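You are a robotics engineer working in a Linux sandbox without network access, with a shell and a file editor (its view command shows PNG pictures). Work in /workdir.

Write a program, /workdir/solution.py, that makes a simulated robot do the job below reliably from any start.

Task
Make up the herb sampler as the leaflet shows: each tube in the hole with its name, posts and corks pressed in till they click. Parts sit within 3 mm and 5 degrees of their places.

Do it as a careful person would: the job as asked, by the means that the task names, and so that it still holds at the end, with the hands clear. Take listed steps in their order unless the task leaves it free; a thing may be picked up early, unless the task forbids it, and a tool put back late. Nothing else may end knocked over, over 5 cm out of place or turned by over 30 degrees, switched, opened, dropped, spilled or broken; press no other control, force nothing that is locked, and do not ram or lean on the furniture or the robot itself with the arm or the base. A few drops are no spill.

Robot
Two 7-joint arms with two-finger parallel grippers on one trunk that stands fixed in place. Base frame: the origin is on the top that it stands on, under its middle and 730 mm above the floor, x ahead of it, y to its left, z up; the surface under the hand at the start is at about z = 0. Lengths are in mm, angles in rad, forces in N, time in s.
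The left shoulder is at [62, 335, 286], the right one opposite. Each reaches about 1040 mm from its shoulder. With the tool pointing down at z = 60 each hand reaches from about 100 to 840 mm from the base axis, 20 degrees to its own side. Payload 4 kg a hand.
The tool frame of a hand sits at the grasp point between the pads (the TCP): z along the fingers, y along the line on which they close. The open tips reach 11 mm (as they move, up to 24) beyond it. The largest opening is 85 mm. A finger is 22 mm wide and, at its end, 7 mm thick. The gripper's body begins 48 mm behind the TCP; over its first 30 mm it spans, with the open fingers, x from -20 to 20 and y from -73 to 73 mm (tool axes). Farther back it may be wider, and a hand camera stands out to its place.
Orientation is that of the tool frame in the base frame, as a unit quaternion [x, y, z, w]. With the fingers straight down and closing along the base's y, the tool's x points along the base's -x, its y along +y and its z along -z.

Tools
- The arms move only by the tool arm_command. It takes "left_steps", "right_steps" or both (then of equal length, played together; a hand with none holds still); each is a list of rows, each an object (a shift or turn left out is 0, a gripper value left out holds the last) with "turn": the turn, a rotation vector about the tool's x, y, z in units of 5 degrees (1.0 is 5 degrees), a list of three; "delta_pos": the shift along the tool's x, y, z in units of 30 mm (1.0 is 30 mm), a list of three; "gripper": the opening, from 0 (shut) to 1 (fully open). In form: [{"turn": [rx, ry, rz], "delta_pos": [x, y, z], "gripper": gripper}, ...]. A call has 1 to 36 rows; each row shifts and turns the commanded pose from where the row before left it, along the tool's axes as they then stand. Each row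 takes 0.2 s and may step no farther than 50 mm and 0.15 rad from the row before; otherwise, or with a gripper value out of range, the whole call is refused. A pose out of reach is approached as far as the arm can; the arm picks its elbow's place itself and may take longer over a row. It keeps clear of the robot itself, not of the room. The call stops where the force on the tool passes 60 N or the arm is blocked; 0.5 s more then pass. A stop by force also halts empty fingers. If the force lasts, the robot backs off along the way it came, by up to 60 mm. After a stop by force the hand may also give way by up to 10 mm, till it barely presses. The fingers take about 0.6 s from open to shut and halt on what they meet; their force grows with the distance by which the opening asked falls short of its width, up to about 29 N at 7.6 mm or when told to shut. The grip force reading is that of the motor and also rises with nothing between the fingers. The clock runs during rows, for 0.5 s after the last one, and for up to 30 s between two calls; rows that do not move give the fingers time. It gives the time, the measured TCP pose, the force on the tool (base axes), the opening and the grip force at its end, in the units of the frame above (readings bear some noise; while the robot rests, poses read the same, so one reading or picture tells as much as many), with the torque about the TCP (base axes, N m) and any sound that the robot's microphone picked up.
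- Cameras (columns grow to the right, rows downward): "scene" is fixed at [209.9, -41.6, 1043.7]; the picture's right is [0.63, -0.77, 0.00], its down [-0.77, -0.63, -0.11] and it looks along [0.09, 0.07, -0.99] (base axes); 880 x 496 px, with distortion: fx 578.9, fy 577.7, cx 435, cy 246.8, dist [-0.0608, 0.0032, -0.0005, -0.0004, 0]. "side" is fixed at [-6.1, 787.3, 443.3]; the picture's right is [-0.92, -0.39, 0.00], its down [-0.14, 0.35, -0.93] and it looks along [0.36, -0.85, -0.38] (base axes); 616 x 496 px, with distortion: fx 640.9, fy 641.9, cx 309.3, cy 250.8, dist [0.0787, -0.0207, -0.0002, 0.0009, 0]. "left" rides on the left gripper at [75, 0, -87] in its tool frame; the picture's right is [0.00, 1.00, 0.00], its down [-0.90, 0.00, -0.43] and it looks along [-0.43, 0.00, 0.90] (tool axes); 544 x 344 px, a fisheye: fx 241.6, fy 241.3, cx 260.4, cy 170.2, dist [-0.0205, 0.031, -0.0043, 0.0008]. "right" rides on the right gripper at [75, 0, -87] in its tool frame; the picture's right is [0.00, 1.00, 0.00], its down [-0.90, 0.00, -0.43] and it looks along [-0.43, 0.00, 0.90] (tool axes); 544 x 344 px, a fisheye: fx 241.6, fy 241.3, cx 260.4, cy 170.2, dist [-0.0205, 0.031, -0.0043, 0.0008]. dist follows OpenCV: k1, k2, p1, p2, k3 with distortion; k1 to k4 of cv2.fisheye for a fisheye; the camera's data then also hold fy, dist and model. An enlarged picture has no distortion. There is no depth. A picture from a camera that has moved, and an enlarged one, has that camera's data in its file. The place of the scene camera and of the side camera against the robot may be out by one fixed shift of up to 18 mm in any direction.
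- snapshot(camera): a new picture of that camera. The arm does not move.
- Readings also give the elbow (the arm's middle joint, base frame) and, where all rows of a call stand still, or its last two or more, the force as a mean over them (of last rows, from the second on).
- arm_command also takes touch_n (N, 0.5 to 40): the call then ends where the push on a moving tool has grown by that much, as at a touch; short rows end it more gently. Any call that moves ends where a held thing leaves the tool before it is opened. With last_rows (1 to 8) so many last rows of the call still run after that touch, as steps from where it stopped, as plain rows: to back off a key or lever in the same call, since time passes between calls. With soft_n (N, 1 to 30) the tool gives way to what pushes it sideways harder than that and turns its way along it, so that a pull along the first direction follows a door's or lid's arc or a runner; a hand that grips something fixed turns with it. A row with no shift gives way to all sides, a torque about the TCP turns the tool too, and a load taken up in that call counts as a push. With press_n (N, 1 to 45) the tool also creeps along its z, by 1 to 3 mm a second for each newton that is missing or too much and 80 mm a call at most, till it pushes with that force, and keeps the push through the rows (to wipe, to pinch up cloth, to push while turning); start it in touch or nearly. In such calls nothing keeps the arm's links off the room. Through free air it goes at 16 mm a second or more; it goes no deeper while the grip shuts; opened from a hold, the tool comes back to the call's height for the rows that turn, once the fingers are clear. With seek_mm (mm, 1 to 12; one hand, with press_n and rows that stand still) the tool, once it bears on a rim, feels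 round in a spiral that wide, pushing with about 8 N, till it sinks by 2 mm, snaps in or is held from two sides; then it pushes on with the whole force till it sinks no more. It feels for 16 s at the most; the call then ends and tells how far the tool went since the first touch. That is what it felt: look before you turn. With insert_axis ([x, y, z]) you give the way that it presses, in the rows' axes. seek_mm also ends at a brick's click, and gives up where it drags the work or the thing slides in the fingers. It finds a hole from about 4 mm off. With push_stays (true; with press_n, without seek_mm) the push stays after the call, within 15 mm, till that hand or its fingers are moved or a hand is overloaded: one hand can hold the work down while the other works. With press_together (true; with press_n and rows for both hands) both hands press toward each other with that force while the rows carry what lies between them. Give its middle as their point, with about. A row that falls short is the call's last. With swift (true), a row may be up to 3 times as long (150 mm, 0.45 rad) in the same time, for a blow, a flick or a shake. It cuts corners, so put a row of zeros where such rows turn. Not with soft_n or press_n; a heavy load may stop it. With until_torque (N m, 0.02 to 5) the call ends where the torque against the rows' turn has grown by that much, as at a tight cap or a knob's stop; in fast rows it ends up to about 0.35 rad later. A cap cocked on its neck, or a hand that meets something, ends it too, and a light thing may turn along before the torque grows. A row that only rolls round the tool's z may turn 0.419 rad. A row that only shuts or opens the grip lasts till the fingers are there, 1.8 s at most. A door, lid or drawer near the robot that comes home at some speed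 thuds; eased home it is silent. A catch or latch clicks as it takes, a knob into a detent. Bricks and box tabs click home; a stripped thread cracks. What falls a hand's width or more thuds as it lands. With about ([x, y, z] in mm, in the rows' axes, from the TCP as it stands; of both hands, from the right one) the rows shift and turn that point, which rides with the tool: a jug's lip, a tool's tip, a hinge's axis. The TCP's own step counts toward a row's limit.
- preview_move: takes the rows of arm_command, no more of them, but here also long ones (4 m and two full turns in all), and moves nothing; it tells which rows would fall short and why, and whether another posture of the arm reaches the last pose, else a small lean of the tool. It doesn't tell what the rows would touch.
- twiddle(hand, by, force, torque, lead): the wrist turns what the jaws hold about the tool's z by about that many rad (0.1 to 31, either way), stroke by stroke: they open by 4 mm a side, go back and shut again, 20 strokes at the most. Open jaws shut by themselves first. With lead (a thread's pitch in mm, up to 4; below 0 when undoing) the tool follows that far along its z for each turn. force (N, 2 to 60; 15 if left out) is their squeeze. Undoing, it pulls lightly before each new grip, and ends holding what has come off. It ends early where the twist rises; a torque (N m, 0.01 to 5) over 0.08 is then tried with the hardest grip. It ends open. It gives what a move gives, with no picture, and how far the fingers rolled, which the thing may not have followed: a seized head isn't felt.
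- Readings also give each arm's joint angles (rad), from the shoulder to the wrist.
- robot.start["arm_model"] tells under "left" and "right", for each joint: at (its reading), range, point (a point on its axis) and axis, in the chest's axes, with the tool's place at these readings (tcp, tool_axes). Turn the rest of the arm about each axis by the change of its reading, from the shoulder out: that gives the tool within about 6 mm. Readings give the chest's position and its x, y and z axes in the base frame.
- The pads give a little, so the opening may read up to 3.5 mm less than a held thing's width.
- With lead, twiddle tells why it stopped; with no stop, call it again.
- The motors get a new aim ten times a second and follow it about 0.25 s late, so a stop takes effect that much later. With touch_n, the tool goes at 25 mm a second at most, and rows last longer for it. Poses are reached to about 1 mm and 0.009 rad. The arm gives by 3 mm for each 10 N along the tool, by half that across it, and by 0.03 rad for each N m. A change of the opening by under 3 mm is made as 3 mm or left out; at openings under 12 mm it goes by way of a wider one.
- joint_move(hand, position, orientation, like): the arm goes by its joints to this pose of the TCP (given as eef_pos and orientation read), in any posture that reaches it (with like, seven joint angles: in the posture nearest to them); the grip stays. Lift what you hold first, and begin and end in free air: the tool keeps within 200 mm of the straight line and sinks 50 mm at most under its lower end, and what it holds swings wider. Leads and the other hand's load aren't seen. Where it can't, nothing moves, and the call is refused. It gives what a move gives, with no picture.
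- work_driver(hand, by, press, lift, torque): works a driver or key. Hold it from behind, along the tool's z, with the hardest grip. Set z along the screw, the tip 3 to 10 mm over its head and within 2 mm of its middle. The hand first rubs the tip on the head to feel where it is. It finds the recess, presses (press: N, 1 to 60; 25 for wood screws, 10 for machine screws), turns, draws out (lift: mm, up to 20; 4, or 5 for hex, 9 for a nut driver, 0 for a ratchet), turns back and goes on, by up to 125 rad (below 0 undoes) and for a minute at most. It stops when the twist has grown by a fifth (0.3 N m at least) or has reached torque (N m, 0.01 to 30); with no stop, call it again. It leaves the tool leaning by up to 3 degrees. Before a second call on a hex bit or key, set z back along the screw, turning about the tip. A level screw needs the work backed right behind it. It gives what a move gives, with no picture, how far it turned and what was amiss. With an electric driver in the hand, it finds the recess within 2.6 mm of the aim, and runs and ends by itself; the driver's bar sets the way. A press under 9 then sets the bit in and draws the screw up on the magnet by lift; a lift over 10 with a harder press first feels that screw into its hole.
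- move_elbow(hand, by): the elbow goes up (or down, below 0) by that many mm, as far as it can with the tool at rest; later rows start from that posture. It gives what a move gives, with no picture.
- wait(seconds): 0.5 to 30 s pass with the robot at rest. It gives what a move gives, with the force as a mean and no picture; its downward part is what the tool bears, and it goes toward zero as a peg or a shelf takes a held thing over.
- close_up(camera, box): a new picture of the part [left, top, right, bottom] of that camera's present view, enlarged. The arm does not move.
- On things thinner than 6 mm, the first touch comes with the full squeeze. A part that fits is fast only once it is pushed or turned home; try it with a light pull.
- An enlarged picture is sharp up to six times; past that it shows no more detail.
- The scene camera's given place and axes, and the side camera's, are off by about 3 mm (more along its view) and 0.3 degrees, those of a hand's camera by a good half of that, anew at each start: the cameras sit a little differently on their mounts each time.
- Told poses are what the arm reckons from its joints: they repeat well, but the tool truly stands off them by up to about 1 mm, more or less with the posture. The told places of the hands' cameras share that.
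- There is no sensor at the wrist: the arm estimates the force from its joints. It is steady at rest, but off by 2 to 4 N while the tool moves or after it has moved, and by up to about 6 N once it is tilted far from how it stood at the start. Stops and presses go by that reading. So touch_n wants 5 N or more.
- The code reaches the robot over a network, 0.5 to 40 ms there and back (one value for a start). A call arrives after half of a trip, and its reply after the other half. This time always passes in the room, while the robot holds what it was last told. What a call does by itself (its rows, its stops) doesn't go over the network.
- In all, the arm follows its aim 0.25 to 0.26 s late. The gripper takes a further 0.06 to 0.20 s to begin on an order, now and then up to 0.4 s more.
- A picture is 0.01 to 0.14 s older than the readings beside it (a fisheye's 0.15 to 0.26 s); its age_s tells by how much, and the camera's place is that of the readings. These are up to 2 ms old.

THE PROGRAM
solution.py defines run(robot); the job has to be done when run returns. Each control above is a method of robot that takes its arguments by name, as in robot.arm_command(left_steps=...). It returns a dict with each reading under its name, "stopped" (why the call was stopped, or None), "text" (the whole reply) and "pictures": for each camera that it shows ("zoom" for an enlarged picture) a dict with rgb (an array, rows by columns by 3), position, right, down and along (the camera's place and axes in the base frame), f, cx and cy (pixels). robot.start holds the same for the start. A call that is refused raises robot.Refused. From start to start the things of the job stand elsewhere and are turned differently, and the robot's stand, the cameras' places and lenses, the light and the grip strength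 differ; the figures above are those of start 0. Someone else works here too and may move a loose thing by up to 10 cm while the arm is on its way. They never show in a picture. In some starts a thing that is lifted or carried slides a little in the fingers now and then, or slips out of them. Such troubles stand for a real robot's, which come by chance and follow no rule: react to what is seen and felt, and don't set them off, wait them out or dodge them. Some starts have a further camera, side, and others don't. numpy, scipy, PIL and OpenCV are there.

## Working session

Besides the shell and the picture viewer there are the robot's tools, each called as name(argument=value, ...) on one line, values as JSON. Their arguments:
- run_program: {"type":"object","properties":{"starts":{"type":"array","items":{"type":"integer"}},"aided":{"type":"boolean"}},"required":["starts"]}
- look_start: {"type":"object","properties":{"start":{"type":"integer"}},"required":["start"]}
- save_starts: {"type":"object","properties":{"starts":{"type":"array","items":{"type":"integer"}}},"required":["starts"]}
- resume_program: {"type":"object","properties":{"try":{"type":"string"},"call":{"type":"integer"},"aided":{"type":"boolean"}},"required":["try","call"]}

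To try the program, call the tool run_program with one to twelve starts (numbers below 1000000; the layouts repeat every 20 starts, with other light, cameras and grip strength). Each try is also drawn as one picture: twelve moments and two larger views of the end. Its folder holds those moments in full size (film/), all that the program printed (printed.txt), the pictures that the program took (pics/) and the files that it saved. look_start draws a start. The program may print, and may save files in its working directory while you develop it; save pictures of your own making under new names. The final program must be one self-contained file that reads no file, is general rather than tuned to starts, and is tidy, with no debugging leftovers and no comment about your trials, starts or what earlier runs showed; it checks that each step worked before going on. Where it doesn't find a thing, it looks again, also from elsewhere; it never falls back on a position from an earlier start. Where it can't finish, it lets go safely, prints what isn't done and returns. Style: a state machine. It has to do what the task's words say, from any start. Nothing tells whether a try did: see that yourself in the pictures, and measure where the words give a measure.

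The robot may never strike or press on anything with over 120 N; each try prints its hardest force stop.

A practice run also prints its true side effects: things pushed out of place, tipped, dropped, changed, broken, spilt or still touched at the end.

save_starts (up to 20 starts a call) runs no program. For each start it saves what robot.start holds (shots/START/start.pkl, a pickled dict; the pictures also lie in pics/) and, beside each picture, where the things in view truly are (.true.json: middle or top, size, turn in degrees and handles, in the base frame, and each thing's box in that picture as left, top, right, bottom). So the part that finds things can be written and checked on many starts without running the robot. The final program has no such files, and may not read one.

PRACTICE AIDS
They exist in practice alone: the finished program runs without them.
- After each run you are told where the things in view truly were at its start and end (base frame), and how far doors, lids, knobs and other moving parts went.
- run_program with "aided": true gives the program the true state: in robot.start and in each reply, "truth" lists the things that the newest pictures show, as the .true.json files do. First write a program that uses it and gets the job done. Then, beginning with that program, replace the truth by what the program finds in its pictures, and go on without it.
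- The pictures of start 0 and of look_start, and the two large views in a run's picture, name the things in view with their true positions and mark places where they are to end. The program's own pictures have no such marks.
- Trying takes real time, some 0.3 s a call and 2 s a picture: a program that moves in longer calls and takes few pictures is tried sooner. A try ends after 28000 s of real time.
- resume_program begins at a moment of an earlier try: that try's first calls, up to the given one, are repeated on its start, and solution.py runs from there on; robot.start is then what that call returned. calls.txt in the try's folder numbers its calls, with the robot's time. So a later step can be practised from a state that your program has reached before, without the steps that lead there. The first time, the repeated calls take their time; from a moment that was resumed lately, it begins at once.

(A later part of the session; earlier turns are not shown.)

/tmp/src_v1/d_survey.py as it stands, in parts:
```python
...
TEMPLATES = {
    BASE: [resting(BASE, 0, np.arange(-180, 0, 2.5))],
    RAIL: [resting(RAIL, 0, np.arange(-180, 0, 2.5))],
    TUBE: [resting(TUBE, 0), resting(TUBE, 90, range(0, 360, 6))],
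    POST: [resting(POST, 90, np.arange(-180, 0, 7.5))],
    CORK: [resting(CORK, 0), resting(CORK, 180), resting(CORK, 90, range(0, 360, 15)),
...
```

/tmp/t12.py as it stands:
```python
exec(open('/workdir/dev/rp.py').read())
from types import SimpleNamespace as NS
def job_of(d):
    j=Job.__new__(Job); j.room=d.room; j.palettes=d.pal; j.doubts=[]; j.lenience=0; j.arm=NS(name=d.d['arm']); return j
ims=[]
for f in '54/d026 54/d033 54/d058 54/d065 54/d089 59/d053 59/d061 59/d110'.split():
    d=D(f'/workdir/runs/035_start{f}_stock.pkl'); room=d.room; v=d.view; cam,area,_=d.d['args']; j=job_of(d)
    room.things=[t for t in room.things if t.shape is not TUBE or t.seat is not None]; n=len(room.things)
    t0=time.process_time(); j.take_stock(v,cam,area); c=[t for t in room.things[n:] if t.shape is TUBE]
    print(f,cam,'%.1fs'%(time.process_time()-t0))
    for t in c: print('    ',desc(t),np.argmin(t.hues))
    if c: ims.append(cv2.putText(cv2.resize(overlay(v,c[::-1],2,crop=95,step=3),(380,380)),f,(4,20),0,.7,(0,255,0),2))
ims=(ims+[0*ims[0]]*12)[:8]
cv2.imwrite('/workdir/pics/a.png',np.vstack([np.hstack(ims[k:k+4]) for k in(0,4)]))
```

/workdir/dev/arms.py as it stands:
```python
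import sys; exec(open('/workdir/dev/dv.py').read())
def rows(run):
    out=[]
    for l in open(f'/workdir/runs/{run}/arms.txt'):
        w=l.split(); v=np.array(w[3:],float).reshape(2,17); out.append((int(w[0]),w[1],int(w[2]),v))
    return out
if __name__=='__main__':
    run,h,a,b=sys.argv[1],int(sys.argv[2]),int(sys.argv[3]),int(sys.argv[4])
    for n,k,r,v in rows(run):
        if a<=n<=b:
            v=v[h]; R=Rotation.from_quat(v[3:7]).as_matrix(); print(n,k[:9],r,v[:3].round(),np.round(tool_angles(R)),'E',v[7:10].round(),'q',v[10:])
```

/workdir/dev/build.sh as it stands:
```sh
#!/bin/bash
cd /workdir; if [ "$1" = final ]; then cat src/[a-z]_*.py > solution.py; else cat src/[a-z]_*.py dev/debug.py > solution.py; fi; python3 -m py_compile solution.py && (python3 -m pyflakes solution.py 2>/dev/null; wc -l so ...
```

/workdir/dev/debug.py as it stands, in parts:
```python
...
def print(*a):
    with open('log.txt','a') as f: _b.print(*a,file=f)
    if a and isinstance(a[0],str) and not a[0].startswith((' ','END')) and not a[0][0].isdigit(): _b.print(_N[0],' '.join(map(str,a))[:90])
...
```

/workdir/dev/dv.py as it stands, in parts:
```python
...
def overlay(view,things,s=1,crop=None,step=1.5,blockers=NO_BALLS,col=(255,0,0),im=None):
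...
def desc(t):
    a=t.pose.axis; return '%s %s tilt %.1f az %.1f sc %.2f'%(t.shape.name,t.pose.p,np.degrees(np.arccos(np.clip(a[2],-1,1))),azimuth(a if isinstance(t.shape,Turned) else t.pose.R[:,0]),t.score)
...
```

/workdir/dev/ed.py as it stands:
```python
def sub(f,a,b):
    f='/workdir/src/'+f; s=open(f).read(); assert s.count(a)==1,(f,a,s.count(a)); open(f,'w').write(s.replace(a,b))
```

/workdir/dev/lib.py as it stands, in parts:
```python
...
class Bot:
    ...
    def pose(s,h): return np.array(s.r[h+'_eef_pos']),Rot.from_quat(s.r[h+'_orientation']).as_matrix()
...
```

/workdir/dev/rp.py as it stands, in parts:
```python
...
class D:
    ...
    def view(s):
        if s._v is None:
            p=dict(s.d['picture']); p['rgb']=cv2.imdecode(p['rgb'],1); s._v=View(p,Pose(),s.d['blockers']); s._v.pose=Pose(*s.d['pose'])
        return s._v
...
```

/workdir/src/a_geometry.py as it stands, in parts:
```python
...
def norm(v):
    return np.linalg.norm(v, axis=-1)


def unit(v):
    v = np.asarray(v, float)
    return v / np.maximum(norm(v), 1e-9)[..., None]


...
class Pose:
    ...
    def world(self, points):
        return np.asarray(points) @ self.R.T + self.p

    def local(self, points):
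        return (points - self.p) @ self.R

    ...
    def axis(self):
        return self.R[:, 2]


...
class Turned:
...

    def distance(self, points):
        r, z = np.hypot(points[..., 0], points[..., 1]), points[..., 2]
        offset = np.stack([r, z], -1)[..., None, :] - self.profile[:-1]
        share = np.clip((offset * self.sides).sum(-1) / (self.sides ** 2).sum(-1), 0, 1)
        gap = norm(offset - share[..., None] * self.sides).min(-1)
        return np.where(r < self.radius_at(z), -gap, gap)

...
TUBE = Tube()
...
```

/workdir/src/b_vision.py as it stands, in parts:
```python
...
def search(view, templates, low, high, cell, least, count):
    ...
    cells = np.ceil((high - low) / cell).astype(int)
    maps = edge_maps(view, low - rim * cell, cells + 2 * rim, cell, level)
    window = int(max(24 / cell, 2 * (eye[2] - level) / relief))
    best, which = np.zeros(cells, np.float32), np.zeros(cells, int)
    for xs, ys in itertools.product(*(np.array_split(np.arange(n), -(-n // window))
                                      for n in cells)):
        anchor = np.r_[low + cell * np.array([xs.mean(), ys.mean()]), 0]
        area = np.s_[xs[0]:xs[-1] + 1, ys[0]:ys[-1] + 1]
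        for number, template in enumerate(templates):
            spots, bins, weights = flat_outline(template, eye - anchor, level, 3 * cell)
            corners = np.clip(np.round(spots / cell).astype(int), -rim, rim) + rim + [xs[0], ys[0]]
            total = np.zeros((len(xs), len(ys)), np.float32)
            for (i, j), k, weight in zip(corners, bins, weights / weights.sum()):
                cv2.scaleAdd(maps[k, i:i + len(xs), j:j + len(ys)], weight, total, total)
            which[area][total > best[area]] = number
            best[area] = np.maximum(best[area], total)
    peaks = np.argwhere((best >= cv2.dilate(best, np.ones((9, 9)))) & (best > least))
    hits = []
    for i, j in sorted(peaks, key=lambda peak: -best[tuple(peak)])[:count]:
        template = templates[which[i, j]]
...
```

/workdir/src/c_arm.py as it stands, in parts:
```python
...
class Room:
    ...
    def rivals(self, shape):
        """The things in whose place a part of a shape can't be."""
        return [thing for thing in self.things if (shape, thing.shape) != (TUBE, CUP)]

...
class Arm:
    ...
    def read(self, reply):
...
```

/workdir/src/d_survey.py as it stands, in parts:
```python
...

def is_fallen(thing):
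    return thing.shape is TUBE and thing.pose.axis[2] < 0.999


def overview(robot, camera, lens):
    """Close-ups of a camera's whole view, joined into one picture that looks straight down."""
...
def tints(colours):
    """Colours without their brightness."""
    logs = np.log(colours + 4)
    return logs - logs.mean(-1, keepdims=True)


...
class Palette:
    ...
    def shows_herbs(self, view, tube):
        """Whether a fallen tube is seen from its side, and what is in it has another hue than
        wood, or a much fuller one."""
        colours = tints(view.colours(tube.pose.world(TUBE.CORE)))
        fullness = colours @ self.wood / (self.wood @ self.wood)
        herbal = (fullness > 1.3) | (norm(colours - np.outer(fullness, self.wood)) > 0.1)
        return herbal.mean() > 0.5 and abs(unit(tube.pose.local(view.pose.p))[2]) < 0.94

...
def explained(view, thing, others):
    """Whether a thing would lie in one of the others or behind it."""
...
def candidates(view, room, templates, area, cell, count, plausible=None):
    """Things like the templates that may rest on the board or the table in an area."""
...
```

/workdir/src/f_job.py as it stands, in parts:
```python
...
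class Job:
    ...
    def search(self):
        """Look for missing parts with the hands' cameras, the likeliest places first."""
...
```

```bash
cd /workdir && dev/build.sh && cat dev/rp.py && cat > /tmp/t13.py <<'E'
exec(open('/workdir/dev/rp.py').read())
ims=[]
for f in '54/d058 54/d065 59/d110'.split():
    d=D(f'/workdir/runs/035_start{f}_stock.pkl'); room=d.room; v=d.view; cam,area,_=d.d['args']
    print(f,cam,area.round().tolist(),v.rgb.shape)
    for t in room.things:
        if t.shape is TUBE: print('   ',desc(t),t.seat)
    im=v.rgb[:,:,::-1]
    ims.append(cv2.resize(im,None,fx=700/im.shape[0],fy=700/im.shape[0],interpolation=cv2.INTER_AREA))
cv2.imwrite('/workdir/pics/a.png',np.hstack(ims))
E
python3 /tmp/t13.py
```

```text
1988 solution.py
exec(open('/workdir/dev/dv.py').read())
SH={s.name:s for s in(BOARD,BASE,RAIL,LEAFLET,POST,CORK,TUBE,CUP,RING)}
def th(d): return d and Thing(SH[d['shape']],Pose(d['p'],d['R']),d['score'],d['hues'],d['herb'],d['top_known'],d['seat'],d['done'])
class D:
    def __init__(s,f):
        s.f=f.split('runs/')[-1]; s.d=d=pickle.load(open(f,'rb')); s.tool=Pose(*d['tool']); s._v=None
        s.room=Room(); s.room.things=[th(t) for t in d['things']]; s.room.board=th(d['board']); s.room.base=s.room.things[0]
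        s.result=th(d.get('result')); s.pal={}
        for n,(w,l) in d['pal'].items(): p=Palette.__new__(Palette); p.wood,p.labels=w,l; s.pal[n]=p
    @property
    def view(s):
        if s._v is None:
            p=dict(s.d['picture']); p['rgb']=cv2.imdecode(p['rgb'],1); s._v=View(p,Pose(),s.d['blockers']); s._v.pose=Pose(*s.d['pose'])
        return s._v
def dumps(runs,tag):
    for f in sorted(glob.glob(f'/workdir/runs/{runs}/d*_{tag}.pkl')): yield D(f)
54/d058 scene [[90.0, -620.0], [620.0, 560.0]] (2360, 1060, 3)
    tube [270.83 122.66  78.  ] tilt 0.0 az 0.0 sc 0.71 0
    tube [272.31 -45.34  78.  ] tilt 0.0 az 0.0 sc 0.63 4
    tube [271.2   80.66  78.  ] tilt 0.0 az 0.0 sc 0.59 1
    tube [271.94  -3.34  78.  ] tilt 0.0 az 0.0 sc 0.56 3
54/d065 left [[310.0, 203.0], [580.0, 473.0]] (544, 544, 3)
    tube [271.09 123.23  78.  ] tilt 0.0 az 0.0 sc 0.72 0
    tube [271.58  81.23  78.  ] tilt 0.0 az 0.0 sc 0.78 1
    tube [272.56  -2.76  78.  ] tilt 0.0 az 0.0 sc 0.75 3
    tube [273.04 -44.76  78.  ] tilt 0.0 az 0.0 sc 0.78 4
59/d110 scene [[90.0, -620.0], [620.0, 560.0]] (2360, 1060, 3)
    tube [271.66 122.72  78.  ] tilt 0.0 az 0.0 sc 0.72 0
    tube [271.83  80.69  78.  ] tilt 0.0 az 0.0 sc 0.78 1
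    tube [271.99  38.66  78.  ] tilt 0.0 az 0.0 sc 0.73 2
    tube [272.32 -45.4   78.  ] tilt 0.0 az 0.0 sc 0.80 4
```

View /workdir/pics/a.png

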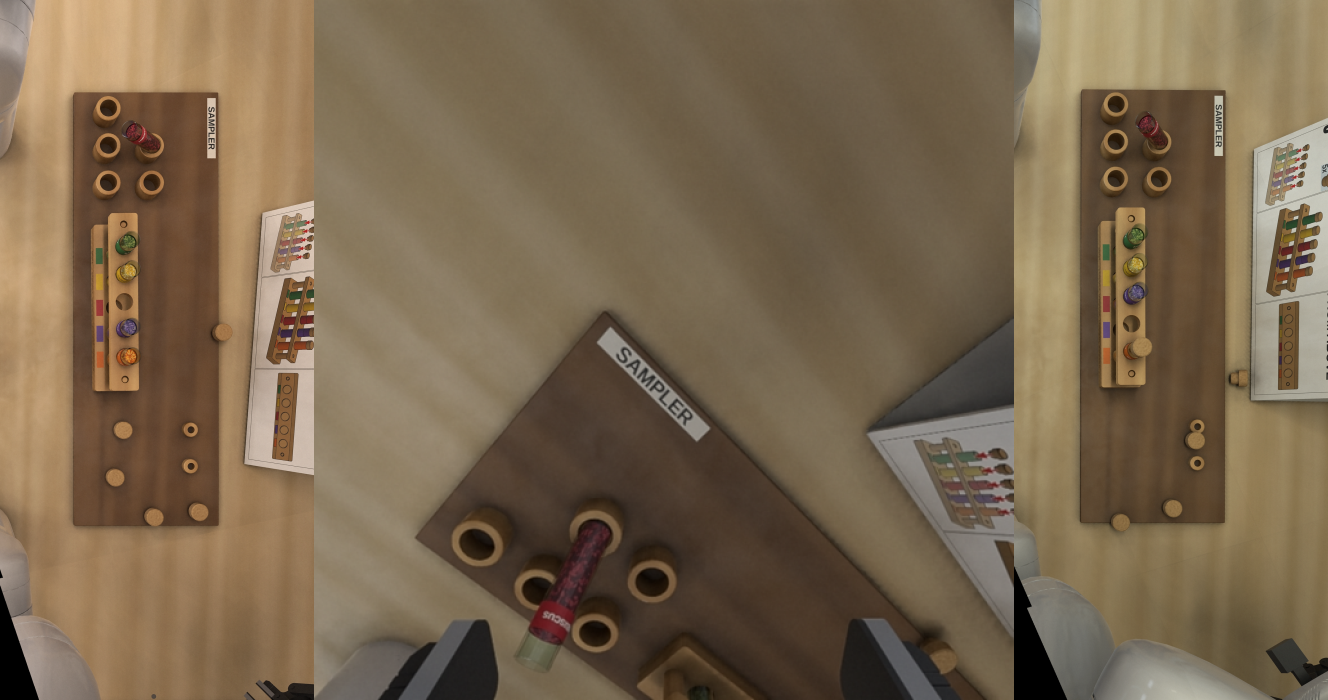

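```bash
cd /workdir && cat > /tmp/t14.py <<'E'
exec(open('/workdir/dev/rp.py').read())
ims=[]
for f,ar in (('54/d058',None),('54/d065',np.array([[200,150.],[400,350]])),('59/d110',None)):
    d=D(f'/workdir/runs/035_start{f}_stock.pkl'); room=d.room; v=d.view; cam,area,_=d.d['args']
    area=np.array([[200,150.],[420,400]])
    pal=d.pal[cam]
    c=candidates(v,room,[TEMPLATES[TUBE]+FALLEN_TUBES][0],area,2.4,4)
    c=sorted(c,key=lambda t:-t.score)[:4]
    print(f)
    for t in c:
        colours = tints(v.colours(t.pose.world(TUBE.CORE)))
        fullness = colours @ pal.wood / (pal.wood @ pal.wood)
        herbal = (fullness > 1.3) | (norm(colours - np.outer(fullness, pal.wood)) > 0.1)
        print('   ',desc(t),'herbal %.2f'%herbal.mean(),'end %.2f'%abs(unit(t.pose.local(v.pose.p))[2]), explained(v,t,room.rivals(TUBE)))
    ims.append(cv2.resize(overlay(v,c[:1],2,crop=95,step=3),(400,400)))
cv2.imwrite('/workdir/pics/a.png',np.hstack(ims))
E
python3 /tmp/t14.py
```

```text
54/d058
    tube [317.4  281.11  83.75] tilt 27.6 az -130.0 sc 0.74 herbal 1.00 end 1.00 False
    tube [319.15 225.86  74.21] tilt 25.9 az -134.0 sc 0.72 herbal 0.50 end 1.00 False
    tube [251.79 285.65  70.97] tilt 26.4 az -118.5 sc 0.71 herbal 0.50 end 1.00 False
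    tube [252.51 345.01  67.53] tilt 28.6 az -115.4 sc 0.71 herbal 0.52 end 1.00 False
54/d065
    tube [352.72 263.6   92.92] tilt 30.8 az 34.3 sc 0.79 herbal 0.72 end 1.00 False
    tube [269.88 245.56  55.64] tilt 38.8 az 27.1 sc 0.78 herbal 0.94 end 1.00 False
    tube [288.97 255.39  76.94] tilt 34.5 az 32.0 sc 0.72 herbal 0.84 end 1.00 False
    tube [278.58 310.68  68.66] tilt 35.3 az 14.3 sc 0.71 herbal 0.80 end 1.00 False
59/d110
    tube [252.44 225.39  73.98] tilt 26.2 az -119.7 sc 0.73 herbal 0.50 end 1.00 False
    tube [255.24 285.75  67.28] tilt 28.5 az -119.8 sc 0.70 herbal 0.50 end 1.00 False
    tube [322.48 226.74  68.17] tilt 27.9 az -130.1 sc 0.70 herbal 0.50 end 1.00 False
    tube [251.48 332.18  94.69] tilt 31.2 az -119.3 sc 0.60 herbal 0.84 end 1.00 False
```

```bash
cd /workdir && cat > /tmp/t14.py <<'E'
exec(open('/workdir/dev/rp.py').read())
ims=[]
for f,ar in (('54/d058',None),('54/d065',np.array([[200,150.],[400,350]])),('59/d110',None)):
    d=D(f'/workdir/runs/035_start{f}_stock.pkl'); room=d.room; v=d.view; cam,area,_=d.d['args']
    area=np.array([[200,150.],[420,400]])
    pal=d.pal[cam]
    def pl(t): return (not is_fallen(t) or pal.shows_herbs(v,t)) and not explained(v,t,room.rivals(TUBE))
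    hits=list(filter(pl,search(v,FALLEN_TUBES[2],*area,2.4,.3,200)))
    print(f,len(hits))
    c=candidates(v,room,TEMPLATES[TUBE]+FALLEN_TUBES,area,2.4,5,pl)
    c=sorted(c,key=lambda t:-t.score)[:8]
    for t in c:
        colours = tints(v.colours(t.pose.world(TUBE.CORE)))
        fullness = colours @ pal.wood / (pal.wood @ pal.wood)
        herbal = (fullness > 1.3) | (norm(colours - np.outer(fullness, pal.wood)) > 0.1)
        print('   ',desc(t),'herbal %.2f'%herbal.mean(),'end %.2f'%abs(unit(t.pose.local(v.pose.p))[2]), explained(v,t,room.rivals(TUBE)),pl(t))
    c=[t for t in c if pl(t)] or c
    ims.append(cv2.resize(overlay(v,c[:1],2,crop=95,step=3),(400,400)))
cv2.imwrite('/workdir/pics/a.png',np.hstack(ims))
E
python3 /tmp/t14.py
```

```text
54/d058 0
    tube [303.01 293.73  78.85] tilt 36.3 az -168.7 sc 0.63 herbal 0.94 end 0.91 False True
    tube [322.17 232.84  79.67] tilt 39.6 az -127.5 sc 0.44 herbal 0.58 end 0.97 False False
    tube [327.67 292.58  53.41] tilt 62.0 az 159.6 sc 0.43 herbal 0.82 end 0.54 False True
    tube [287.98 315.99  57.7 ] tilt 115.2 az -17.6 sc 0.43 herbal 0.80 end 0.48 False True
    tube [271.72 316.21  73.68] tilt 50.9 az -53.1 sc 0.42 herbal 0.54 end 0.70 False True
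    tube [316.63 295.43  64.42] tilt 68.0 az 163.4 sc 0.36 herbal 0.98 end 0.48 False True
    tube [280.24 326.33  57.24] tilt 110.6 az -31.5 sc 0.34 herbal 0.62 end 0.31 False True
    tube [285.17 310.41  29.52] tilt 93.7 az 19.3 sc 0.33 herbal 0.74 end 0.41 False True
54/d065 0
    tube [271.79 256.6   64.42] tilt 42.0 az 8.8 sc 0.57 herbal 0.68 end 0.97 False False
    tube [297.99 291.53  64.44] tilt 52.8 az -165.8 sc 0.54 herbal 0.96 end 0.09 False True
    tube [320.99 297.18  44.73] tilt 47.5 az 21.2 sc 0.49 herbal 1.00 end 0.94 False True
    tube [295.91 365.26  81.09] tilt 18.1 az -6.0 sc 0.47 herbal 0.52 end 0.97 False False
    tube [275.7  285.54  70.29] tilt 17.9 az 27.5 sc 0.44 herbal 0.90 end 0.95 False False
    tube [308.73 271.91  92.45] tilt 18.2 az 18.0 sc 0.44 herbal 0.68 end 0.96 False False
    tube [273.25 298.41  11.78] tilt 95.6 az -174.2 sc 0.43 herbal 0.56 end 0.58 False True
    tube [302.15 291.93  57.7 ] tilt 19.1 az -176.0 sc 0.42 herbal 1.00 end 0.65 False True
59/d110 0
    tube [288.25 316.15  86.41] tilt 43.7 az -87.4 sc 0.51 herbal 0.60 end 0.92 False True
    tube [325.24 232.42  75.5 ] tilt 41.7 az -126.3 sc 0.42 herbal 0.68 end 0.97 False False
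    tube [323.76 287.15  65.84] tilt 48.5 az 155.7 sc 0.39 herbal 0.86 end 0.64 False True
    tube [316.78 305.52  56.6 ] tilt 112.4 az 112.8 sc 0.39 herbal 0.90 end 0.59 False True
    tube [315.88 302.24  61.86] tilt 47.6 az -81.7 sc 0.37 herbal 0.94 end 0.86 False True
    tube [295.21 294.41  62.99] tilt 110.4 az 60.4 sc 0.34 herbal 0.56 end 0.76 False True
    tube [329.29 289.62  56.46] tilt 81.1 az 134.1 sc 0.33 herbal 0.74 end 0.04 False True
    tube [305.42 323.5   54.99] tilt 72.7 az -64.5 sc 0.33 herbal 0.76 end 0.52 False True
```

```bash
cd /workdir && cat > /tmp/e.py <<'E'
exec(open('/workdir/dev/ed.py').read())
sub('src/b_vision.py','''        for number, template in enumerate(templates):
            spots,''','''        for number, template in enumerate(templates):
            if template.is_end_on(eye - anchor):
                continue
            spots,''')
sub('src/a_geometry.py','''    def distance(self, points):
        return self.shape.distance(self.pose.local(points))
''','''    @property
    def is_fallen(self):
        return self.shape is TUBE and self.pose.axis[2] < 0.999

    def is_end_on(self, eye):
        """Whether it is a fallen tube seen from its end, where it looks like any round thing."""
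        return self.is_fallen and abs(unit(self.pose.local(eye))[2]) > 0.94

    def distance(self, points):
        return self.shape.distance(self.pose.local(points))
''')
sub('src/d_survey.py','''def is_fallen(thing):
    return thing.shape is TUBE and thing.pose.axis[2] < 0.999


''','')
sub('src/d_survey.py','and abs(unit(tube.pose.local(view.pose.p))[2]) < 0.94','and not tube.is_end_on(view.pose.p)')
E
python3 /tmp/e.py; sed -i 's/is_fallen(thing)/thing.is_fallen/g' src/*.py; grep -n "is_fallen" src/*.py dev/*.py; dev/build.sh; sed -i 's/is_fallen(t)/t.is_fallen/' /tmp/t14.py; python3 /tmp/t14.py; python3 /tmp/t12.py
```

```text
src/d_survey.py:27:def thing.is_fallen:
src/d_survey.py:90:            return replace(thing, score=thing.score - 0.04 * thing.is_fallen,
src/d_survey.py:127:    if thing.is_fallen:
src/f_job.py:99:            return ((not thing.is_fallen or palette.shows_herbs(view, thing)) and
src/f_job.py:133:                   for lift in ((0, -12, 12) if thing.is_fallen else (0,))]Traceback (most recent call last):
  File "/tmp/e.py", line 2, in <module>
    sub('src/b_vision.py','''        for number, template in enumerate(templates):
    ~~~^^^^^^^^^^^^^^^^^^^^^^^^^^^^^^^^^^^^^^^^^^^^^^^^^^^^^^^^^^^^^^^^^^^^^^^^^^^
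                spots,''','''        for number, template in enumerate(templates):
                ^^^^^^^^^^^^^^^^^^^^^^^^^^^^^^^^^^^^^^^^^^^^^^^^^^^^^^^^^^^^^^^^^^
                if template.is_end_on(eye - anchor):
                ^^^^^^^^^^^^^^^^^^^^^^^^^^^^^^^^^^^^
                    continue
                    ^^^^^^^^
                spots,''')
                ^^^^^^^^^^
  File "<string>", line 2, in sub
FileNotFoundError: [Errno 2] No such file or directory: '/workdir/src/src/b_vision.py'
  File "solution.py", line 1024
    def thing.is_fallen:
             ^
SyntaxError: expected '('
Traceback (most recent call last):
  File "/tmp/t14.py", line 1, in <module>
    exec(open('/workdir/dev/rp.py').read())
    ~~~~^^^^^^^^^^^^^^^^^^^^^^^^^^^^^^^^^^^
  File "<string>", line 1, in <module>
  File "<string>", line 4, in <module>
  File "/workdir/src/d_survey.py", line 27
    def thing.is_fallen:
             ^
SyntaxError: expected '('
Traceback (most recent call last):
  File "/tmp/t12.py", line 1, in <module>
    exec(open('/workdir/dev/rp.py').read())
    ~~~~^^^^^^^^^^^^^^^^^^^^^^^^^^^^^^^^^^^
  File "<string>", line 1, in <module>
  File "<string>", line 4, in <module>
  File "/workdir/src/d_survey.py", line 27
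    def thing.is_fallen:
             ^
SyntaxError: expected '('
```

```bash
cd /workdir && sed -i "s#sub('src/#sub('#; s#'''def is_fallen(thing):#'''def thing.is_fallen:#" /tmp/e.py && cat dev/ed.py && python3 /tmp/e.py; grep -n "is_fallen" src/*.py dev/*.py; dev/build.sh; python3 /tmp/t14.py; python3 /tmp/t12.py
```

```text
def sub(f,a,b):
    f='/workdir/src/'+f; s=open(f).read(); assert s.count(a)==1,(f,a,s.count(a)); open(f,'w').write(s.replace(a,b))
src/a_geometry.py:272:    def is_fallen(self):
src/a_geometry.py:277:        return self.is_fallen and abs(unit(self.pose.local(eye))[2]) > 0.94
src/d_survey.py:86:            return replace(thing, score=thing.score - 0.04 * thing.is_fallen,
src/d_survey.py:123:    if thing.is_fallen:
src/f_job.py:99:            return ((not thing.is_fallen or palette.shows_herbs(view, thing)) and
src/f_job.py:133:                   for lift in ((0, -12, 12) if thing.is_fallen else (0,))]
1994 solution.py
54/d058 3
    tube [301.07 292.1   83.51] tilt 35.6 az -167.0 sc 0.66 herbal 1.00 end 0.92 False True
    tube [303.01 293.73  78.85] tilt 36.3 az -168.7 sc 0.63 herbal 0.94 end 0.91 False True
    tube [277.83 310.13  80.09] tilt 35.5 az -81.7 sc 0.50 herbal 0.58 end 0.93 False True
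    tube [322.17 232.84  79.67] tilt 39.6 az -127.5 sc 0.44 herbal 0.58 end 0.97 False False
    tube [327.67 292.58  53.41] tilt 62.0 az 159.6 sc 0.43 herbal 0.82 end 0.54 False True
    tube [287.98 315.99  57.7 ] tilt 115.2 az -17.6 sc 0.43 herbal 0.80 end 0.48 False True
    tube [271.72 316.21  73.68] tilt 50.9 az -53.1 sc 0.42 herbal 0.54 end 0.70 False True
    tube [316.63 295.43  64.42] tilt 68.0 az 163.4 sc 0.36 herbal 0.98 end 0.48 False True
54/d065 6
    tube [271.79 256.6   64.42] tilt 42.0 az 8.8 sc 0.57 herbal 0.68 end 0.97 False False
    tube [297.99 291.53  64.44] tilt 52.8 az -165.8 sc 0.54 herbal 0.96 end 0.09 False True
    tube [320.99 297.18  44.73] tilt 47.5 az 21.2 sc 0.49 herbal 1.00 end 0.94 False True
    tube [295.91 365.26  81.09] tilt 18.1 az -6.0 sc 0.47 herbal 0.52 end 0.97 False False
    tube [275.7  285.54  70.29] tilt 17.9 az 27.5 sc 0.44 herbal 0.90 end 0.95 False False
    tube [309.21 256.49  88.51] tilt 26.5 az 65.8 sc 0.44 herbal 0.54 end 0.95 False False
    tube [308.73 271.91  92.45] tilt 18.2 az 18.0 sc 0.44 herbal 0.68 end 0.96 False False
    tube [273.25 298.41  11.78] tilt 95.6 az -174.2 sc 0.43 herbal 0.56 end 0.58 False True
59/d110 1
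    tube [306.01 292.16  87.07] tilt 30.5 az -165.5 sc 0.64 herbal 0.92 end 0.93 False True
    tube [288.25 316.15  86.41] tilt 43.7 az -87.4 sc 0.51 herbal 0.60 end 0.92 False True
    tube [323.76 287.15  65.84] tilt 48.5 az 155.7 sc 0.39 herbal 0.86 end 0.64 False True
    tube [316.78 305.52  56.6 ] tilt 112.4 az 112.8 sc 0.39 herbal 0.90 end 0.59 False True
    tube [315.88 302.24  61.86] tilt 47.6 az -81.7 sc 0.37 herbal 0.94 end 0.86 False True
    tube [295.21 294.41  62.99] tilt 110.4 az 60.4 sc 0.34 herbal 0.56 end 0.76 False True
    tube [329.29 289.62  56.46] tilt 81.1 az 134.1 sc 0.33 herbal 0.74 end 0.04 False True
    tube [305.42 323.5   54.99] tilt 72.7 az -64.5 sc 0.33 herbal 0.76 end 0.52 False True
54/d026 scene 15.2s
     tube [260.59 359.55  67.51] tilt 0.0 az 0.0 sc 0.70 4
     tube [260.74 239.48  67.61] tilt 0.0 az 0.0 sc 0.67 4
     tube [305.15 299.52  83.37] tilt 29.9 az -179.2 sc 0.63 2
     tube [255.98 297.03  73.89] tilt 3.8 az -174.6 sc 0.57 3
54/d033 left 11.0s
     tube [260.58 239.59  67.54] tilt 0.0 az 0.0 sc 0.61 4
     tube [304.66 301.28  79.41] tilt 29.6 az -179.6 sc 0.55 2
     tube [254.72 299.51  67.64] tilt 0.0 az 0.0 sc 0.48 3
54/d058 scene 14.6s
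54/d065 left 10.0s
54/d089 scene 15.3s
     tube [281.38 291.5   52.82] tilt 87.1 az -170.4 sc 0.58 2
59/d053 scene 19.3s
     tube [262.87 360.49  67.55] tilt 0.0 az 0.0 sc 0.67 1
     tube [262.71 240.35  67.57] tilt 0.0 az 0.0 sc 0.65 4
     tube [306.54 295.7   86.82] tilt 29.3 az -172.2 sc 0.61 2
     tube [258.73 298.19  71.91] tilt 3.0 az -172.7 sc 0.58 3
59/d061 left 13.1s
     tube [259.98 238.91  67.56] tilt 0.0 az 0.0 sc 0.58 4
     tube [262.45 354.99  80.27] tilt 3.4 az -40.6 sc 0.56 4
     tube [304.36 297.35  79.  ] tilt 29.4 az -173.3 sc 0.56 2
59/d110 scene 18.2s
     tube [306.01 292.16  87.07] tilt 30.5 az -165.5 sc 0.60 2
```

run_program(starts=[325,329,311,312,313,314,315,316,317,318])

```text
start 325: the program ran to its end; ended at 822 s after 687 calls; force stops 0; side effects: none; picture: runs/037_start325/film.png
truly, at the start (base frame, mm): rack rail middle [402.0, 79.0, 16.0], turned -83.0 degrees; mint tube middle [330.0, 240.0, 68.0], turned -120.0 degrees; camomile tube middle [260.0, 360.0, 68.0], turned -105.0 degrees; hibiscus tube middle [330.0, 300.0, 68.0], turned -90.0 degrees; lavender tube middle [260.0, 300.0, 68.0], turned -75.0 degrees; marigold tube middle [260.0, 240.0, 68.0], turned -60.0 degrees; rack post middle [499.0, -194.0, 9.0], turned -50.0 degrees; rack post middle [391.0, -193.0, 19.0], turned 91.0 degrees; cork stopper middle [335.0, -343.0, 14.0], turned 160.0 degrees; cork stopper middle [255.0, -220.0, 23.0], turned -90.0 degrees; cork stopper middle [444.0, -210.0, 23.0], turned 65.0 degrees; cork stopper middle [333.0, -148.0, 23.0], turned -143.0 degrees; cork stopper middle [327.0, -261.0, 23.0], turned 46.0 degrees; herb sampler leaflet middle [625.0, 45.0, 133.0], turned -91.0 degrees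; sampler board middle [330.0, 40.0, 19.0], turned -90.0 degrees; rack base middle [270.0, 40.0, 21.0], turned -90.0 degrees
truly, at the end (base frame, mm): rack rail middle [271.0, 41.0, 86.0], turned -90.0 degrees; mint tube middle [271.0, 125.0, 78.0], turned -150.0 degrees; camomile tube middle [271.0, 82.0, 78.0], turned 150.0 degrees; hibiscus tube middle [271.0, 41.0, 78.0], turned -135.0 degrees; lavender tube middle [271.0, -1.0, 78.0], turned -149.0 degrees; marigold tube middle [271.0, -43.0, 78.0], turned 16.0 degrees; rack post middle [270.0, 158.0, 56.0], turned -86.0 degrees; rack post middle [271.0, -78.0, 56.0], turned 42.0 degrees; cork stopper middle [271.0, 125.0, 136.0], turned 45.0 degrees; cork stopper middle [271.0, 82.0, 136.0], turned 164.0 degrees; cork stopper middle [271.0, -43.0, 136.0], turned 140.0 degrees; cork stopper middle [271.0, 41.0, 136.0], turned 128.0 degrees; cork stopper middle [271.0, -1.0, 136.0], turned -43.0 degrees

start 329: the program ran to its end; ended at 682 s after 601 calls; force stops 0; side effects: none; picture: runs/037_start329/film.png
truly, at the start (base frame, mm): rack rail middle [412.0, 112.0, 16.0], turned -95.0 degrees; mint tube middle [330.0, 140.0, 68.0], turned -120.0 degrees; camomile tube middle [260.0, 260.0, 68.0], turned -105.0 degrees; hibiscus tube middle [330.0, 200.0, 68.0], turned -90.0 degrees; lavender tube middle [260.0, 200.0, 68.0], turned -75.0 degrees; marigold tube middle [260.0, 140.0, 68.0], turned -60.0 degrees; rack post middle [424.0, -125.0, 19.0], turned 140.0 degrees; rack post middle [363.0, -380.0, 19.0], turned 164.0 degrees; cork stopper middle [347.0, -309.0, 23.0], turned -168.0 degrees; cork stopper middle [287.0, -332.0, 23.0], turned -54.0 degrees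; cork stopper middle [424.0, -343.0, 23.0], turned 140.0 degrees; cork stopper middle [308.0, -238.0, 23.0], turned -168.0 degrees; cork stopper middle [335.0, -474.0, 13.0], turned -33.0 degrees; herb sampler leaflet middle [617.0, -82.0, 133.0], turned -93.0 degrees; sampler board middle [330.0, -60.0, 19.0], turned -90.0 degrees; rack base middle [270.0, -60.0, 21.0], turned -90.0 degrees
truly, at the end (base frame, mm): rack rail middle [270.0, -59.0, 86.0], turned 90.0 degrees; mint tube middle [269.0, 25.0, 78.0], turned -135.0 degrees; camomile tube middle [270.0, -17.0, 78.0], turned -29.0 degrees; hibiscus tube middle [270.0, -59.0, 78.0], turned -30.0 degrees; lavender tube middle [270.0, -101.0, 78.0], turned 30.0 degrees; marigold tube middle [269.0, -143.0, 78.0], turned 45.0 degrees; rack post middle [270.0, -177.0, 56.0], turned 50.0 degrees; rack post middle [269.0, 59.0, 56.0], turned -28.0 degrees; cork stopper middle [270.0, -101.0, 136.0], turned -108.0 degrees; cork stopper middle [269.0, 25.0, 136.0], turned -113.0 degrees; cork stopper middle [269.0, -143.0, 136.0], turned -131.0 degrees; cork stopper middle [270.0, -59.0, 136.0], turned -107.0 degrees; cork stopper middle [270.0, -17.0, 136.0], turned -31.0 degrees

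start 311: the program ran to its end; ended at 854 s after 735 calls; force stops 0; side effects: none; picture: runs/037_start311/film.png
truly, at the start (base frame, mm): rack rail middle [416.0, 19.0, 16.0], turned 99.0 degrees; mint tube middle [330.0, 140.0, 68.0], turned -120.0 degrees; camomile tube middle [260.0, 260.0, 68.0], turned -105.0 degrees; hibiscus tube middle [330.0, 200.0, 68.0], turned -90.0 degrees; lavender tube middle [260.0, 200.0, 68.0], turned -75.0 degrees; marigold tube middle [260.0, 140.0, 68.0], turned -60.0 degrees; rack post middle [472.0, -268.0, 9.0], turned -20.0 degrees; rack post middle [285.0, -340.0, 19.0], turned 156.0 degrees; cork stopper middle [267.0, -253.0, 23.0], turned 158.0 degrees; cork stopper middle [378.0, -390.0, 23.0], turned 125.0 degrees; cork stopper middle [378.0, -318.0, 23.0], turned -59.0 degrees; cork stopper middle [466.0, -171.0, 13.0], turned -107.0 degrees; cork stopper middle [318.0, -394.0, 23.0], turned 147.0 degrees; herb sampler leaflet middle [585.0, -60.0, 133.0], turned -90.0 degrees; sampler board middle [330.0, -60.0, 19.0], turned -90.0 degrees; rack base middle [270.0, -60.0, 21.0], turned -90.0 degrees
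truly, at the end (base frame, mm): rack rail middle [272.0, -59.0, 86.0], turned 90.0 degrees; mint tube middle [271.0, 26.0, 78.0], turned -104.0 degrees; camomile tube middle [271.0, -17.0, 78.0], turned -30.0 degrees; hibiscus tube middle [271.0, -59.0, 78.0], turned 30.0 degrees; lavender tube middle [272.0, -101.0, 78.0], turned 30.0 degrees; marigold tube middle [272.0, -143.0, 78.0], turned 60.0 degrees; rack post middle [271.0, -177.0, 56.0], turned -139.0 degrees; rack post middle [271.0, 59.0, 56.0], turned -8.0 degrees; cork stopper middle [271.0, -17.0, 136.0], turned 159.0 degrees; cork stopper middle [272.0, -143.0, 136.0], turned -145.0 degrees; cork stopper middle [272.0, -101.0, 136.0], turned 2.0 degrees; cork stopper middle [271.0, 26.0, 136.0], turned 127.0 degrees; cork stopper middle [271.0, -59.0, 136.0], turned -137.0 degrees
605 grasp: the fingers met something on the way to the cork

start 312: the program ran to its end; ended at 954 s after 800 calls; force stops 0; side effects: none; picture: runs/037_start312/film.png
truly, at the start (base frame, mm): rack rail middle [390.0, -60.0, 16.0], turned -90.0 degrees; mint tube middle [330.0, 140.0, 68.0], turned -120.0 degrees; camomile tube middle [260.0, 260.0, 68.0], turned -105.0 degrees; hibiscus tube middle [330.0, 200.0, 68.0], turned -90.0 degrees; lavender tube middle [260.0, 200.0, 68.0], turned -75.0 degrees; marigold tube middle [260.0, 140.0, 68.0], turned -60.0 degrees; rack post middle [372.0, -224.0, 19.0], turned -171.0 degrees; rack post middle [250.0, -350.0, 19.0], turned 159.0 degrees; cork stopper middle [500.0, -395.0, 13.0], turned -89.0 degrees; cork stopper middle [277.0, -225.0, 23.0], turned -165.0 degrees; cork stopper middle [392.0, -415.0, 23.0], turned 10.0 degrees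; cork stopper middle [320.0, -260.0, 23.0], turned -90.0 degrees; cork stopper middle [335.0, -347.0, 23.0], turned 94.0 degrees; herb sampler leaflet middle [602.0, -119.0, 133.0], turned -92.0 degrees; sampler board middle [330.0, -60.0, 19.0], turned -90.0 degrees; rack base middle [270.0, -60.0, 21.0], turned -90.0 degrees
truly, at the end (base frame, mm): rack rail middle [271.0, -62.0, 86.0], turned -90.0 degrees; mint tube middle [270.0, 23.0, 78.0], turned -120.0 degrees; camomile tube middle [271.0, -19.0, 78.0], turned -30.0 degrees; hibiscus tube middle [271.0, -61.0, 78.0], turned 0.0 degrees; lavender tube middle [271.0, -104.0, 78.0], turned 45.0 degrees; marigold tube middle [272.0, -145.0, 78.0], turned 61.0 degrees; rack post middle [271.0, -180.0, 56.0], turned -41.0 degrees; rack post middle [270.0, 56.0, 56.0], turned -52.0 degrees; cork stopper middle [271.0, -19.0, 136.0], turned -69.0 degrees; cork stopper middle [270.0, 23.0, 136.0], turned 180.0 degrees; cork stopper middle [272.0, -145.0, 136.0], turned 70.0 degrees; cork stopper middle [271.0, -61.0, 136.0], turned -44.0 degrees; cork stopper middle [271.0, -104.0, 136.0], turned 128.0 degrees
161 carry: the left arm did not get to [287.  54. 150.]
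214 carry: the left arm did not get to [280.  42. 150.]
570 approach: the cork is not where it was

start 313: the program ran to its end; ended at 831 s after 709 calls; force stops 0; side effects: none; picture: runs/037_start313/film.png
truly, at the start (base frame, mm): rack rail middle [407.0, 188.0, 16.0], turned -98.0 degrees; mint tube middle [330.0, 290.0, 68.0], turned -120.0 degrees; camomile tube middle [260.0, 410.0, 68.0], turned -105.0 degrees; hibiscus tube middle [330.0, 350.0, 68.0], turned -90.0 degrees; lavender tube middle [260.0, 350.0, 68.0], turned -75.0 degrees; marigold tube middle [260.0, 290.0, 68.0], turned -60.0 degrees; rack post middle [386.0, -132.0, 19.0], turned -136.0 degrees; rack post middle [266.0, -323.0, 9.0], turned 89.0 degrees; cork stopper middle [325.0, -164.0, 23.0], turned 95.0 degrees; cork stopper middle [446.0, -221.0, 23.0], turned -40.0 degrees; cork stopper middle [336.0, -288.0, 14.0], turned 180.0 degrees; cork stopper middle [335.0, -50.0, 23.0], turned 2.0 degrees; cork stopper middle [302.0, -116.0, 23.0], turned 168.0 degrees; herb sampler leaflet middle [576.0, 35.0, 133.0], turned -94.0 degrees; sampler board middle [330.0, 90.0, 19.0], turned -90.0 degrees; rack base middle [270.0, 90.0, 21.0], turned -90.0 degrees
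truly, at the end (base frame, mm): rack rail middle [270.0, 89.0, 86.0], turned -90.0 degrees; mint tube middle [270.0, 173.0, 78.0], turned -150.0 degrees; camomile tube middle [270.0, 132.0, 78.0], turned 150.0 degrees; hibiscus tube middle [270.0, 89.0, 78.0], turned -135.0 degrees; lavender tube middle [270.0, 48.0, 78.0], turned -165.0 degrees; marigold tube middle [270.0, 6.0, 78.0], turned -44.0 degrees; rack post middle [269.0, 208.0, 56.0], turned 21.0 degrees; rack post middle [270.0, -28.0, 56.0], turned -9.0 degrees; cork stopper middle [270.0, 132.0, 136.0], turned 18.0 degrees; cork stopper middle [270.0, 48.0, 136.0], turned -100.0 degrees; cork stopper middle [270.0, 173.0, 136.0], turned 25.0 degrees; cork stopper middle [270.0, 6.0, 136.0], turned 32.0 degrees; cork stopper middle [270.0, 89.0, 136.0], turned 33.0 degrees
512 grasp: the fingers did not get hold of the cork

start 314: the program ran to its end; ended at 716 s after 653 calls; force stops 0; side effects: none; picture: runs/037_start314/film.png
truly, at the start (base frame, mm): rack rail middle [390.0, 40.0, 16.0], turned -90.0 degrees; mint tube middle [330.0, 240.0, 68.0], turned -120.0 degrees; camomile tube middle [260.0, 360.0, 68.0], turned -105.0 degrees; hibiscus tube middle [330.0, 300.0, 68.0], turned -90.0 degrees; lavender tube middle [260.0, 300.0, 68.0], turned -75.0 degrees; marigold tube middle [260.0, 240.0, 68.0], turned -60.0 degrees; rack post middle [341.0, -59.0, 19.0], turned 153.0 degrees; rack post middle [363.0, -200.0, 19.0], turned 157.0 degrees; cork stopper middle [409.0, -293.0, 23.0], turned 25.0 degrees; cork stopper middle [338.0, -300.0, 23.0], turned -108.0 degrees; cork stopper middle [273.0, -237.0, 23.0], turned -75.0 degrees; cork stopper middle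 [448.0, -1.0, 23.0], turned -65.0 degrees; cork stopper middle [286.0, -160.0, 23.0], turned -166.0 degrees; sampler board middle [330.0, 40.0, 19.0], turned -90.0 degrees; rack base middle [270.0, 40.0, 21.0], turned -90.0 degrees; herb sampler leaflet middle [606.0, -15.0, 133.0], turned -94.0 degrees
truly, at the end (base frame, mm): rack rail middle [270.0, 42.0, 86.0], turned -90.0 degrees; mint tube middle [270.0, 126.0, 78.0], turned -150.0 degrees; camomile tube middle [270.0, 84.0, 78.0], turned 149.0 degrees; hibiscus tube middle [270.0, 42.0, 78.0], turned -120.0 degrees; lavender tube middle [270.0, -1.0, 78.0], turned -147.0 degrees; marigold tube middle [270.0, -43.0, 78.0], turned 13.0 degrees; rack post middle [270.0, 159.0, 56.0], turned -27.0 degrees; rack post middle [270.0, -77.0, 56.0], turned -4.0 degrees; cork stopper middle [270.0, -43.0, 136.0], turned 86.0 degrees; cork stopper middle [270.0, 42.0, 136.0], turned 162.0 degrees; cork stopper middle [270.0, 126.0, 136.0], turned -165.0 degrees; cork stopper middle [270.0, -1.0, 136.0], turned -125.0 degrees; cork stopper middle [270.0, 84.0, 136.0], turned 58.0 degrees
117 approach: the post is not where it was

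start 315: the program ran to its end; ended at 693 s after 598 calls; force stops 0; side effects: none; picture: runs/037_start315/film.png
truly, at the start (base frame, mm): rack rail middle [448.0, 213.0, 16.0], turned 87.0 degrees; mint tube middle [330.0, 290.0, 68.0], turned -120.0 degrees; camomile tube middle [260.0, 410.0, 68.0], turned -105.0 degrees; hibiscus tube middle [330.0, 350.0, 68.0], turned -90.0 degrees; lavender tube middle [260.0, 350.0, 68.0], turned -75.0 degrees; marigold tube middle [260.0, 290.0, 68.0], turned -60.0 degrees; rack post middle [496.0, -86.0, 9.0], turned 162.0 degrees; rack post middle [357.0, -258.0, 19.0], turned 170.0 degrees; cork stopper middle [385.0, -144.0, 23.0], turned -3.0 degrees; cork stopper middle [405.0, -241.0, 23.0], turned -27.0 degrees; cork stopper middle [298.0, -103.0, 23.0], turned -37.0 degrees; cork stopper middle [344.0, -34.0, 23.0], turned 138.0 degrees; cork stopper middle [326.0, -208.0, 23.0], turned 21.0 degrees; herb sampler leaflet middle [615.0, 76.0, 133.0], turned -86.0 degrees; sampler board middle [330.0, 90.0, 19.0], turned -90.0 degrees; rack base middle [270.0, 90.0, 21.0], turned -90.0 degrees
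truly, at the end (base frame, mm): rack rail middle [271.0, 90.0, 86.0], turned 89.0 degrees; mint tube middle [271.0, 174.0, 78.0], turned -136.0 degrees; camomile tube middle [271.0, 133.0, 78.0], turned 150.0 degrees; hibiscus tube middle [271.0, 90.0, 78.0], turned -136.0 degrees; lavender tube middle [271.0, 48.0, 78.0], turned -165.0 degrees; marigold tube middle [269.0, 6.0, 78.0], turned -61.0 degrees; rack post middle [269.0, -28.0, 56.0], turned 17.0 degrees; rack post middle [271.0, 208.0, 56.0], turned -88.0 degrees; cork stopper middle [271.0, 174.0, 136.0], turned -168.0 degrees; cork stopper middle [271.0, 48.0, 136.0], turned -132.0 degrees; cork stopper middle [271.0, 90.0, 136.0], turned -97.0 degrees; cork stopper middle [269.0, 6.0, 136.0], turned 168.0 degrees; cork stopper middle [271.0, 133.0, 136.0], turned -69.0 degrees

start 316: the program ran to its end; ended at 764 s after 672 calls; force stops 0; side effects: none; picture: runs/037_start316/film.png
truly, at the start (base frame, mm): rack rail middle [340.0, 40.0, 16.0], turned -90.0 degrees; mint tube middle [280.0, 240.0, 68.0], turned -120.0 degrees; camomile tube middle [210.0, 360.0, 68.0], turned -105.0 degrees; hibiscus tube middle [280.0, 300.0, 68.0], turned -90.0 degrees; lavender tube middle [210.0, 300.0, 68.0], turned -75.0 degrees; marigold tube middle [210.0, 240.0, 68.0], turned -60.0 degrees; rack post middle [333.0, -118.0, 19.0], turned 123.0 degrees; rack post middle [287.0, -258.0, 19.0], turned -105.0 degrees; cork stopper middle [370.0, -206.0, 23.0], turned -106.0 degrees; cork stopper middle [415.0, -258.0, 13.0], turned 78.0 degrees; cork stopper middle [218.0, -282.0, 23.0], turned -90.0 degrees; cork stopper middle [414.0, -131.0, 13.0], turned -100.0 degrees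; cork stopper middle [339.0, -315.0, 23.0], turned 3.0 degrees; herb sampler leaflet middle [570.0, 8.0, 133.0], turned -89.0 degrees; sampler board middle [280.0, 40.0, 19.0], turned -90.0 degrees; rack base middle [220.0, 40.0, 21.0], turned -90.0 degrees
truly, at the end (base frame, mm): rack rail middle [221.0, 42.0, 86.0], turned -89.0 degrees; mint tube middle [220.0, 127.0, 78.0], turned -149.0 degrees; camomile tube middle [220.0, 84.0, 78.0], turned 150.0 degrees; hibiscus tube middle [221.0, 42.0, 78.0], turned -168.0 degrees; lavender tube middle [222.0, 0.0, 78.0], turned -60.0 degrees; marigold tube middle [221.0, -41.0, 78.0], turned 29.0 degrees; rack post middle [220.0, 160.0, 56.0], turned -70.0 degrees; rack post middle [222.0, -76.0, 56.0], turned 13.0 degrees; cork stopper middle [221.0, -42.0, 136.0], turned -76.0 degrees; cork stopper middle [220.0, 84.0, 136.0], turned 81.0 degrees; cork stopper middle [222.0, 0.0, 136.0], turned -105.0 degrees; cork stopper middle [220.0, 127.0, 136.0], turned -26.0 degrees; cork stopper middle [221.0, 42.0, 136.0], turned -56.0 degrees

start 317: the program ran to its end; ended at 879 s after 739 calls; force stops 0; side effects: none; picture: runs/037_start317/film.png
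truly, at the start (base frame, mm): rack rail middle [307.0, 74.0, 16.0], turned -90.0 degrees; mint tube middle [280.0, 240.0, 68.0], turned -120.0 degrees; camomile tube middle [210.0, 360.0, 68.0], turned -105.0 degrees; hibiscus tube middle [280.0, 300.0, 68.0], turned -90.0 degrees; lavender tube middle [210.0, 300.0, 68.0], turned -75.0 degrees; marigold tube middle [210.0, 240.0, 68.0], turned -60.0 degrees; rack post middle [323.0, -138.0, 19.0], turned 93.0 degrees; rack post middle [359.0, -267.0, 19.0], turned 129.0 degrees; cork stopper middle [391.0, -208.0, 23.0], turned -18.0 degrees; cork stopper middle [306.0, -285.0, 23.0], turned 151.0 degrees; cork stopper middle [205.0, -280.0, 23.0], turned -90.0 degrees; cork stopper middle [410.0, -129.0, 13.0], turned -101.0 degrees; cork stopper middle [241.0, -231.0, 23.0], turned -135.0 degrees; herb sampler leaflet middle [568.0, 35.0, 133.0], turned -90.0 degrees; sampler board middle [280.0, 40.0, 19.0], turned -90.0 degrees; rack base middle [220.0, 40.0, 21.0], turned -90.0 degrees
truly, at the end (base frame, mm): rack rail middle [220.0, 41.0, 86.0], turned -90.0 degrees; mint tube middle [220.0, 125.0, 78.0], turned -150.0 degrees; camomile tube middle [220.0, 82.0, 78.0], turned 150.0 degrees; hibiscus tube middle [220.0, 41.0, 78.0], turned -125.0 degrees; lavender tube middle [220.0, -1.0, 78.0], turned -61.0 degrees; marigold tube middle [221.0, -44.0, 78.0], turned 27.0 degrees; rack post middle [220.0, -77.0, 56.0], turned 41.0 degrees; rack post middle [219.0, 159.0, 56.0], turned 16.0 degrees; cork stopper middle [220.0, 41.0, 136.0], turned -107.0 degrees; cork stopper middle [220.0, -1.0, 136.0], turned 77.0 degrees; cork stopper middle [220.0, 125.0, 136.0], turned 150.0 degrees; cork stopper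 middle [221.0, -44.0, 136.0], turned 5.0 degrees; cork stopper middle [220.0, 82.0, 136.0], turned 119.0 degrees

start 318: the program ran to its end; ended at 774 s after 661 calls; force stops 0; side effects: none; picture: runs/037_start318/film.png
truly, at the start (base frame, mm): rack rail middle [412.0, 258.0, 16.0], turned 97.0 degrees; mint tube middle [330.0, 290.0, 68.0], turned -120.0 degrees; camomile tube middle [260.0, 410.0, 68.0], turned -105.0 degrees; hibiscus tube middle [330.0, 350.0, 68.0], turned -90.0 degrees; lavender tube middle [260.0, 350.0, 68.0], turned -75.0 degrees; marigold tube middle [260.0, 290.0, 68.0], turned -60.0 degrees; rack post middle [366.0, -2.0, 19.0], turned 133.0 degrees; rack post middle [439.0, -253.0, 19.0], turned -156.0 degrees; cork stopper middle [399.0, -146.0, 23.0], turned -172.0 degrees; cork stopper middle [255.0, -170.0, 23.0], turned -90.0 degrees; cork stopper middle [288.0, -226.0, 23.0], turned 134.0 degrees; cork stopper middle [440.0, -85.0, 23.0], turned 40.0 degrees; cork stopper middle [302.0, -102.0, 23.0], turned -85.0 degrees; herb sampler leaflet middle [629.0, 38.0, 133.0], turned -90.0 degrees; sampler board middle [330.0, 90.0, 19.0], turned -90.0 degrees; rack base middle [270.0, 90.0, 21.0], turned -90.0 degrees
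truly, at the end (base frame, mm): rack rail middle [270.0, 93.0, 86.0], turned 90.0 degrees; mint tube middle [270.0, 177.0, 78.0], turned -150.0 degrees; camomile tube middle [270.0, 134.0, 78.0], turned 150.0 degrees; hibiscus tube middle [270.0, 93.0, 78.0], turned -120.0 degrees; lavender tube middle [269.0, 50.0, 78.0], turned -166.0 degrees; marigold tube middle [270.0, 9.0, 78.0], turned -60.0 degrees; rack post middle [269.0, 210.0, 56.0], turned -4.0 degrees; rack post middle [269.0, -26.0, 56.0], turned 100.0 degrees; cork stopper middle [270.0, 93.0, 136.0], turned 23.0 degrees; cork stopper middle [270.0, 134.0, 136.0], turned 149.0 degrees; cork stopper middle [270.0, 177.0, 136.0], turned 29.0 degrees; cork stopper middle [270.0, 9.0, 136.0], turned 71.0 degrees; cork stopper middle [269.0, 50.0, 136.0], turned 125.0 degrees
```

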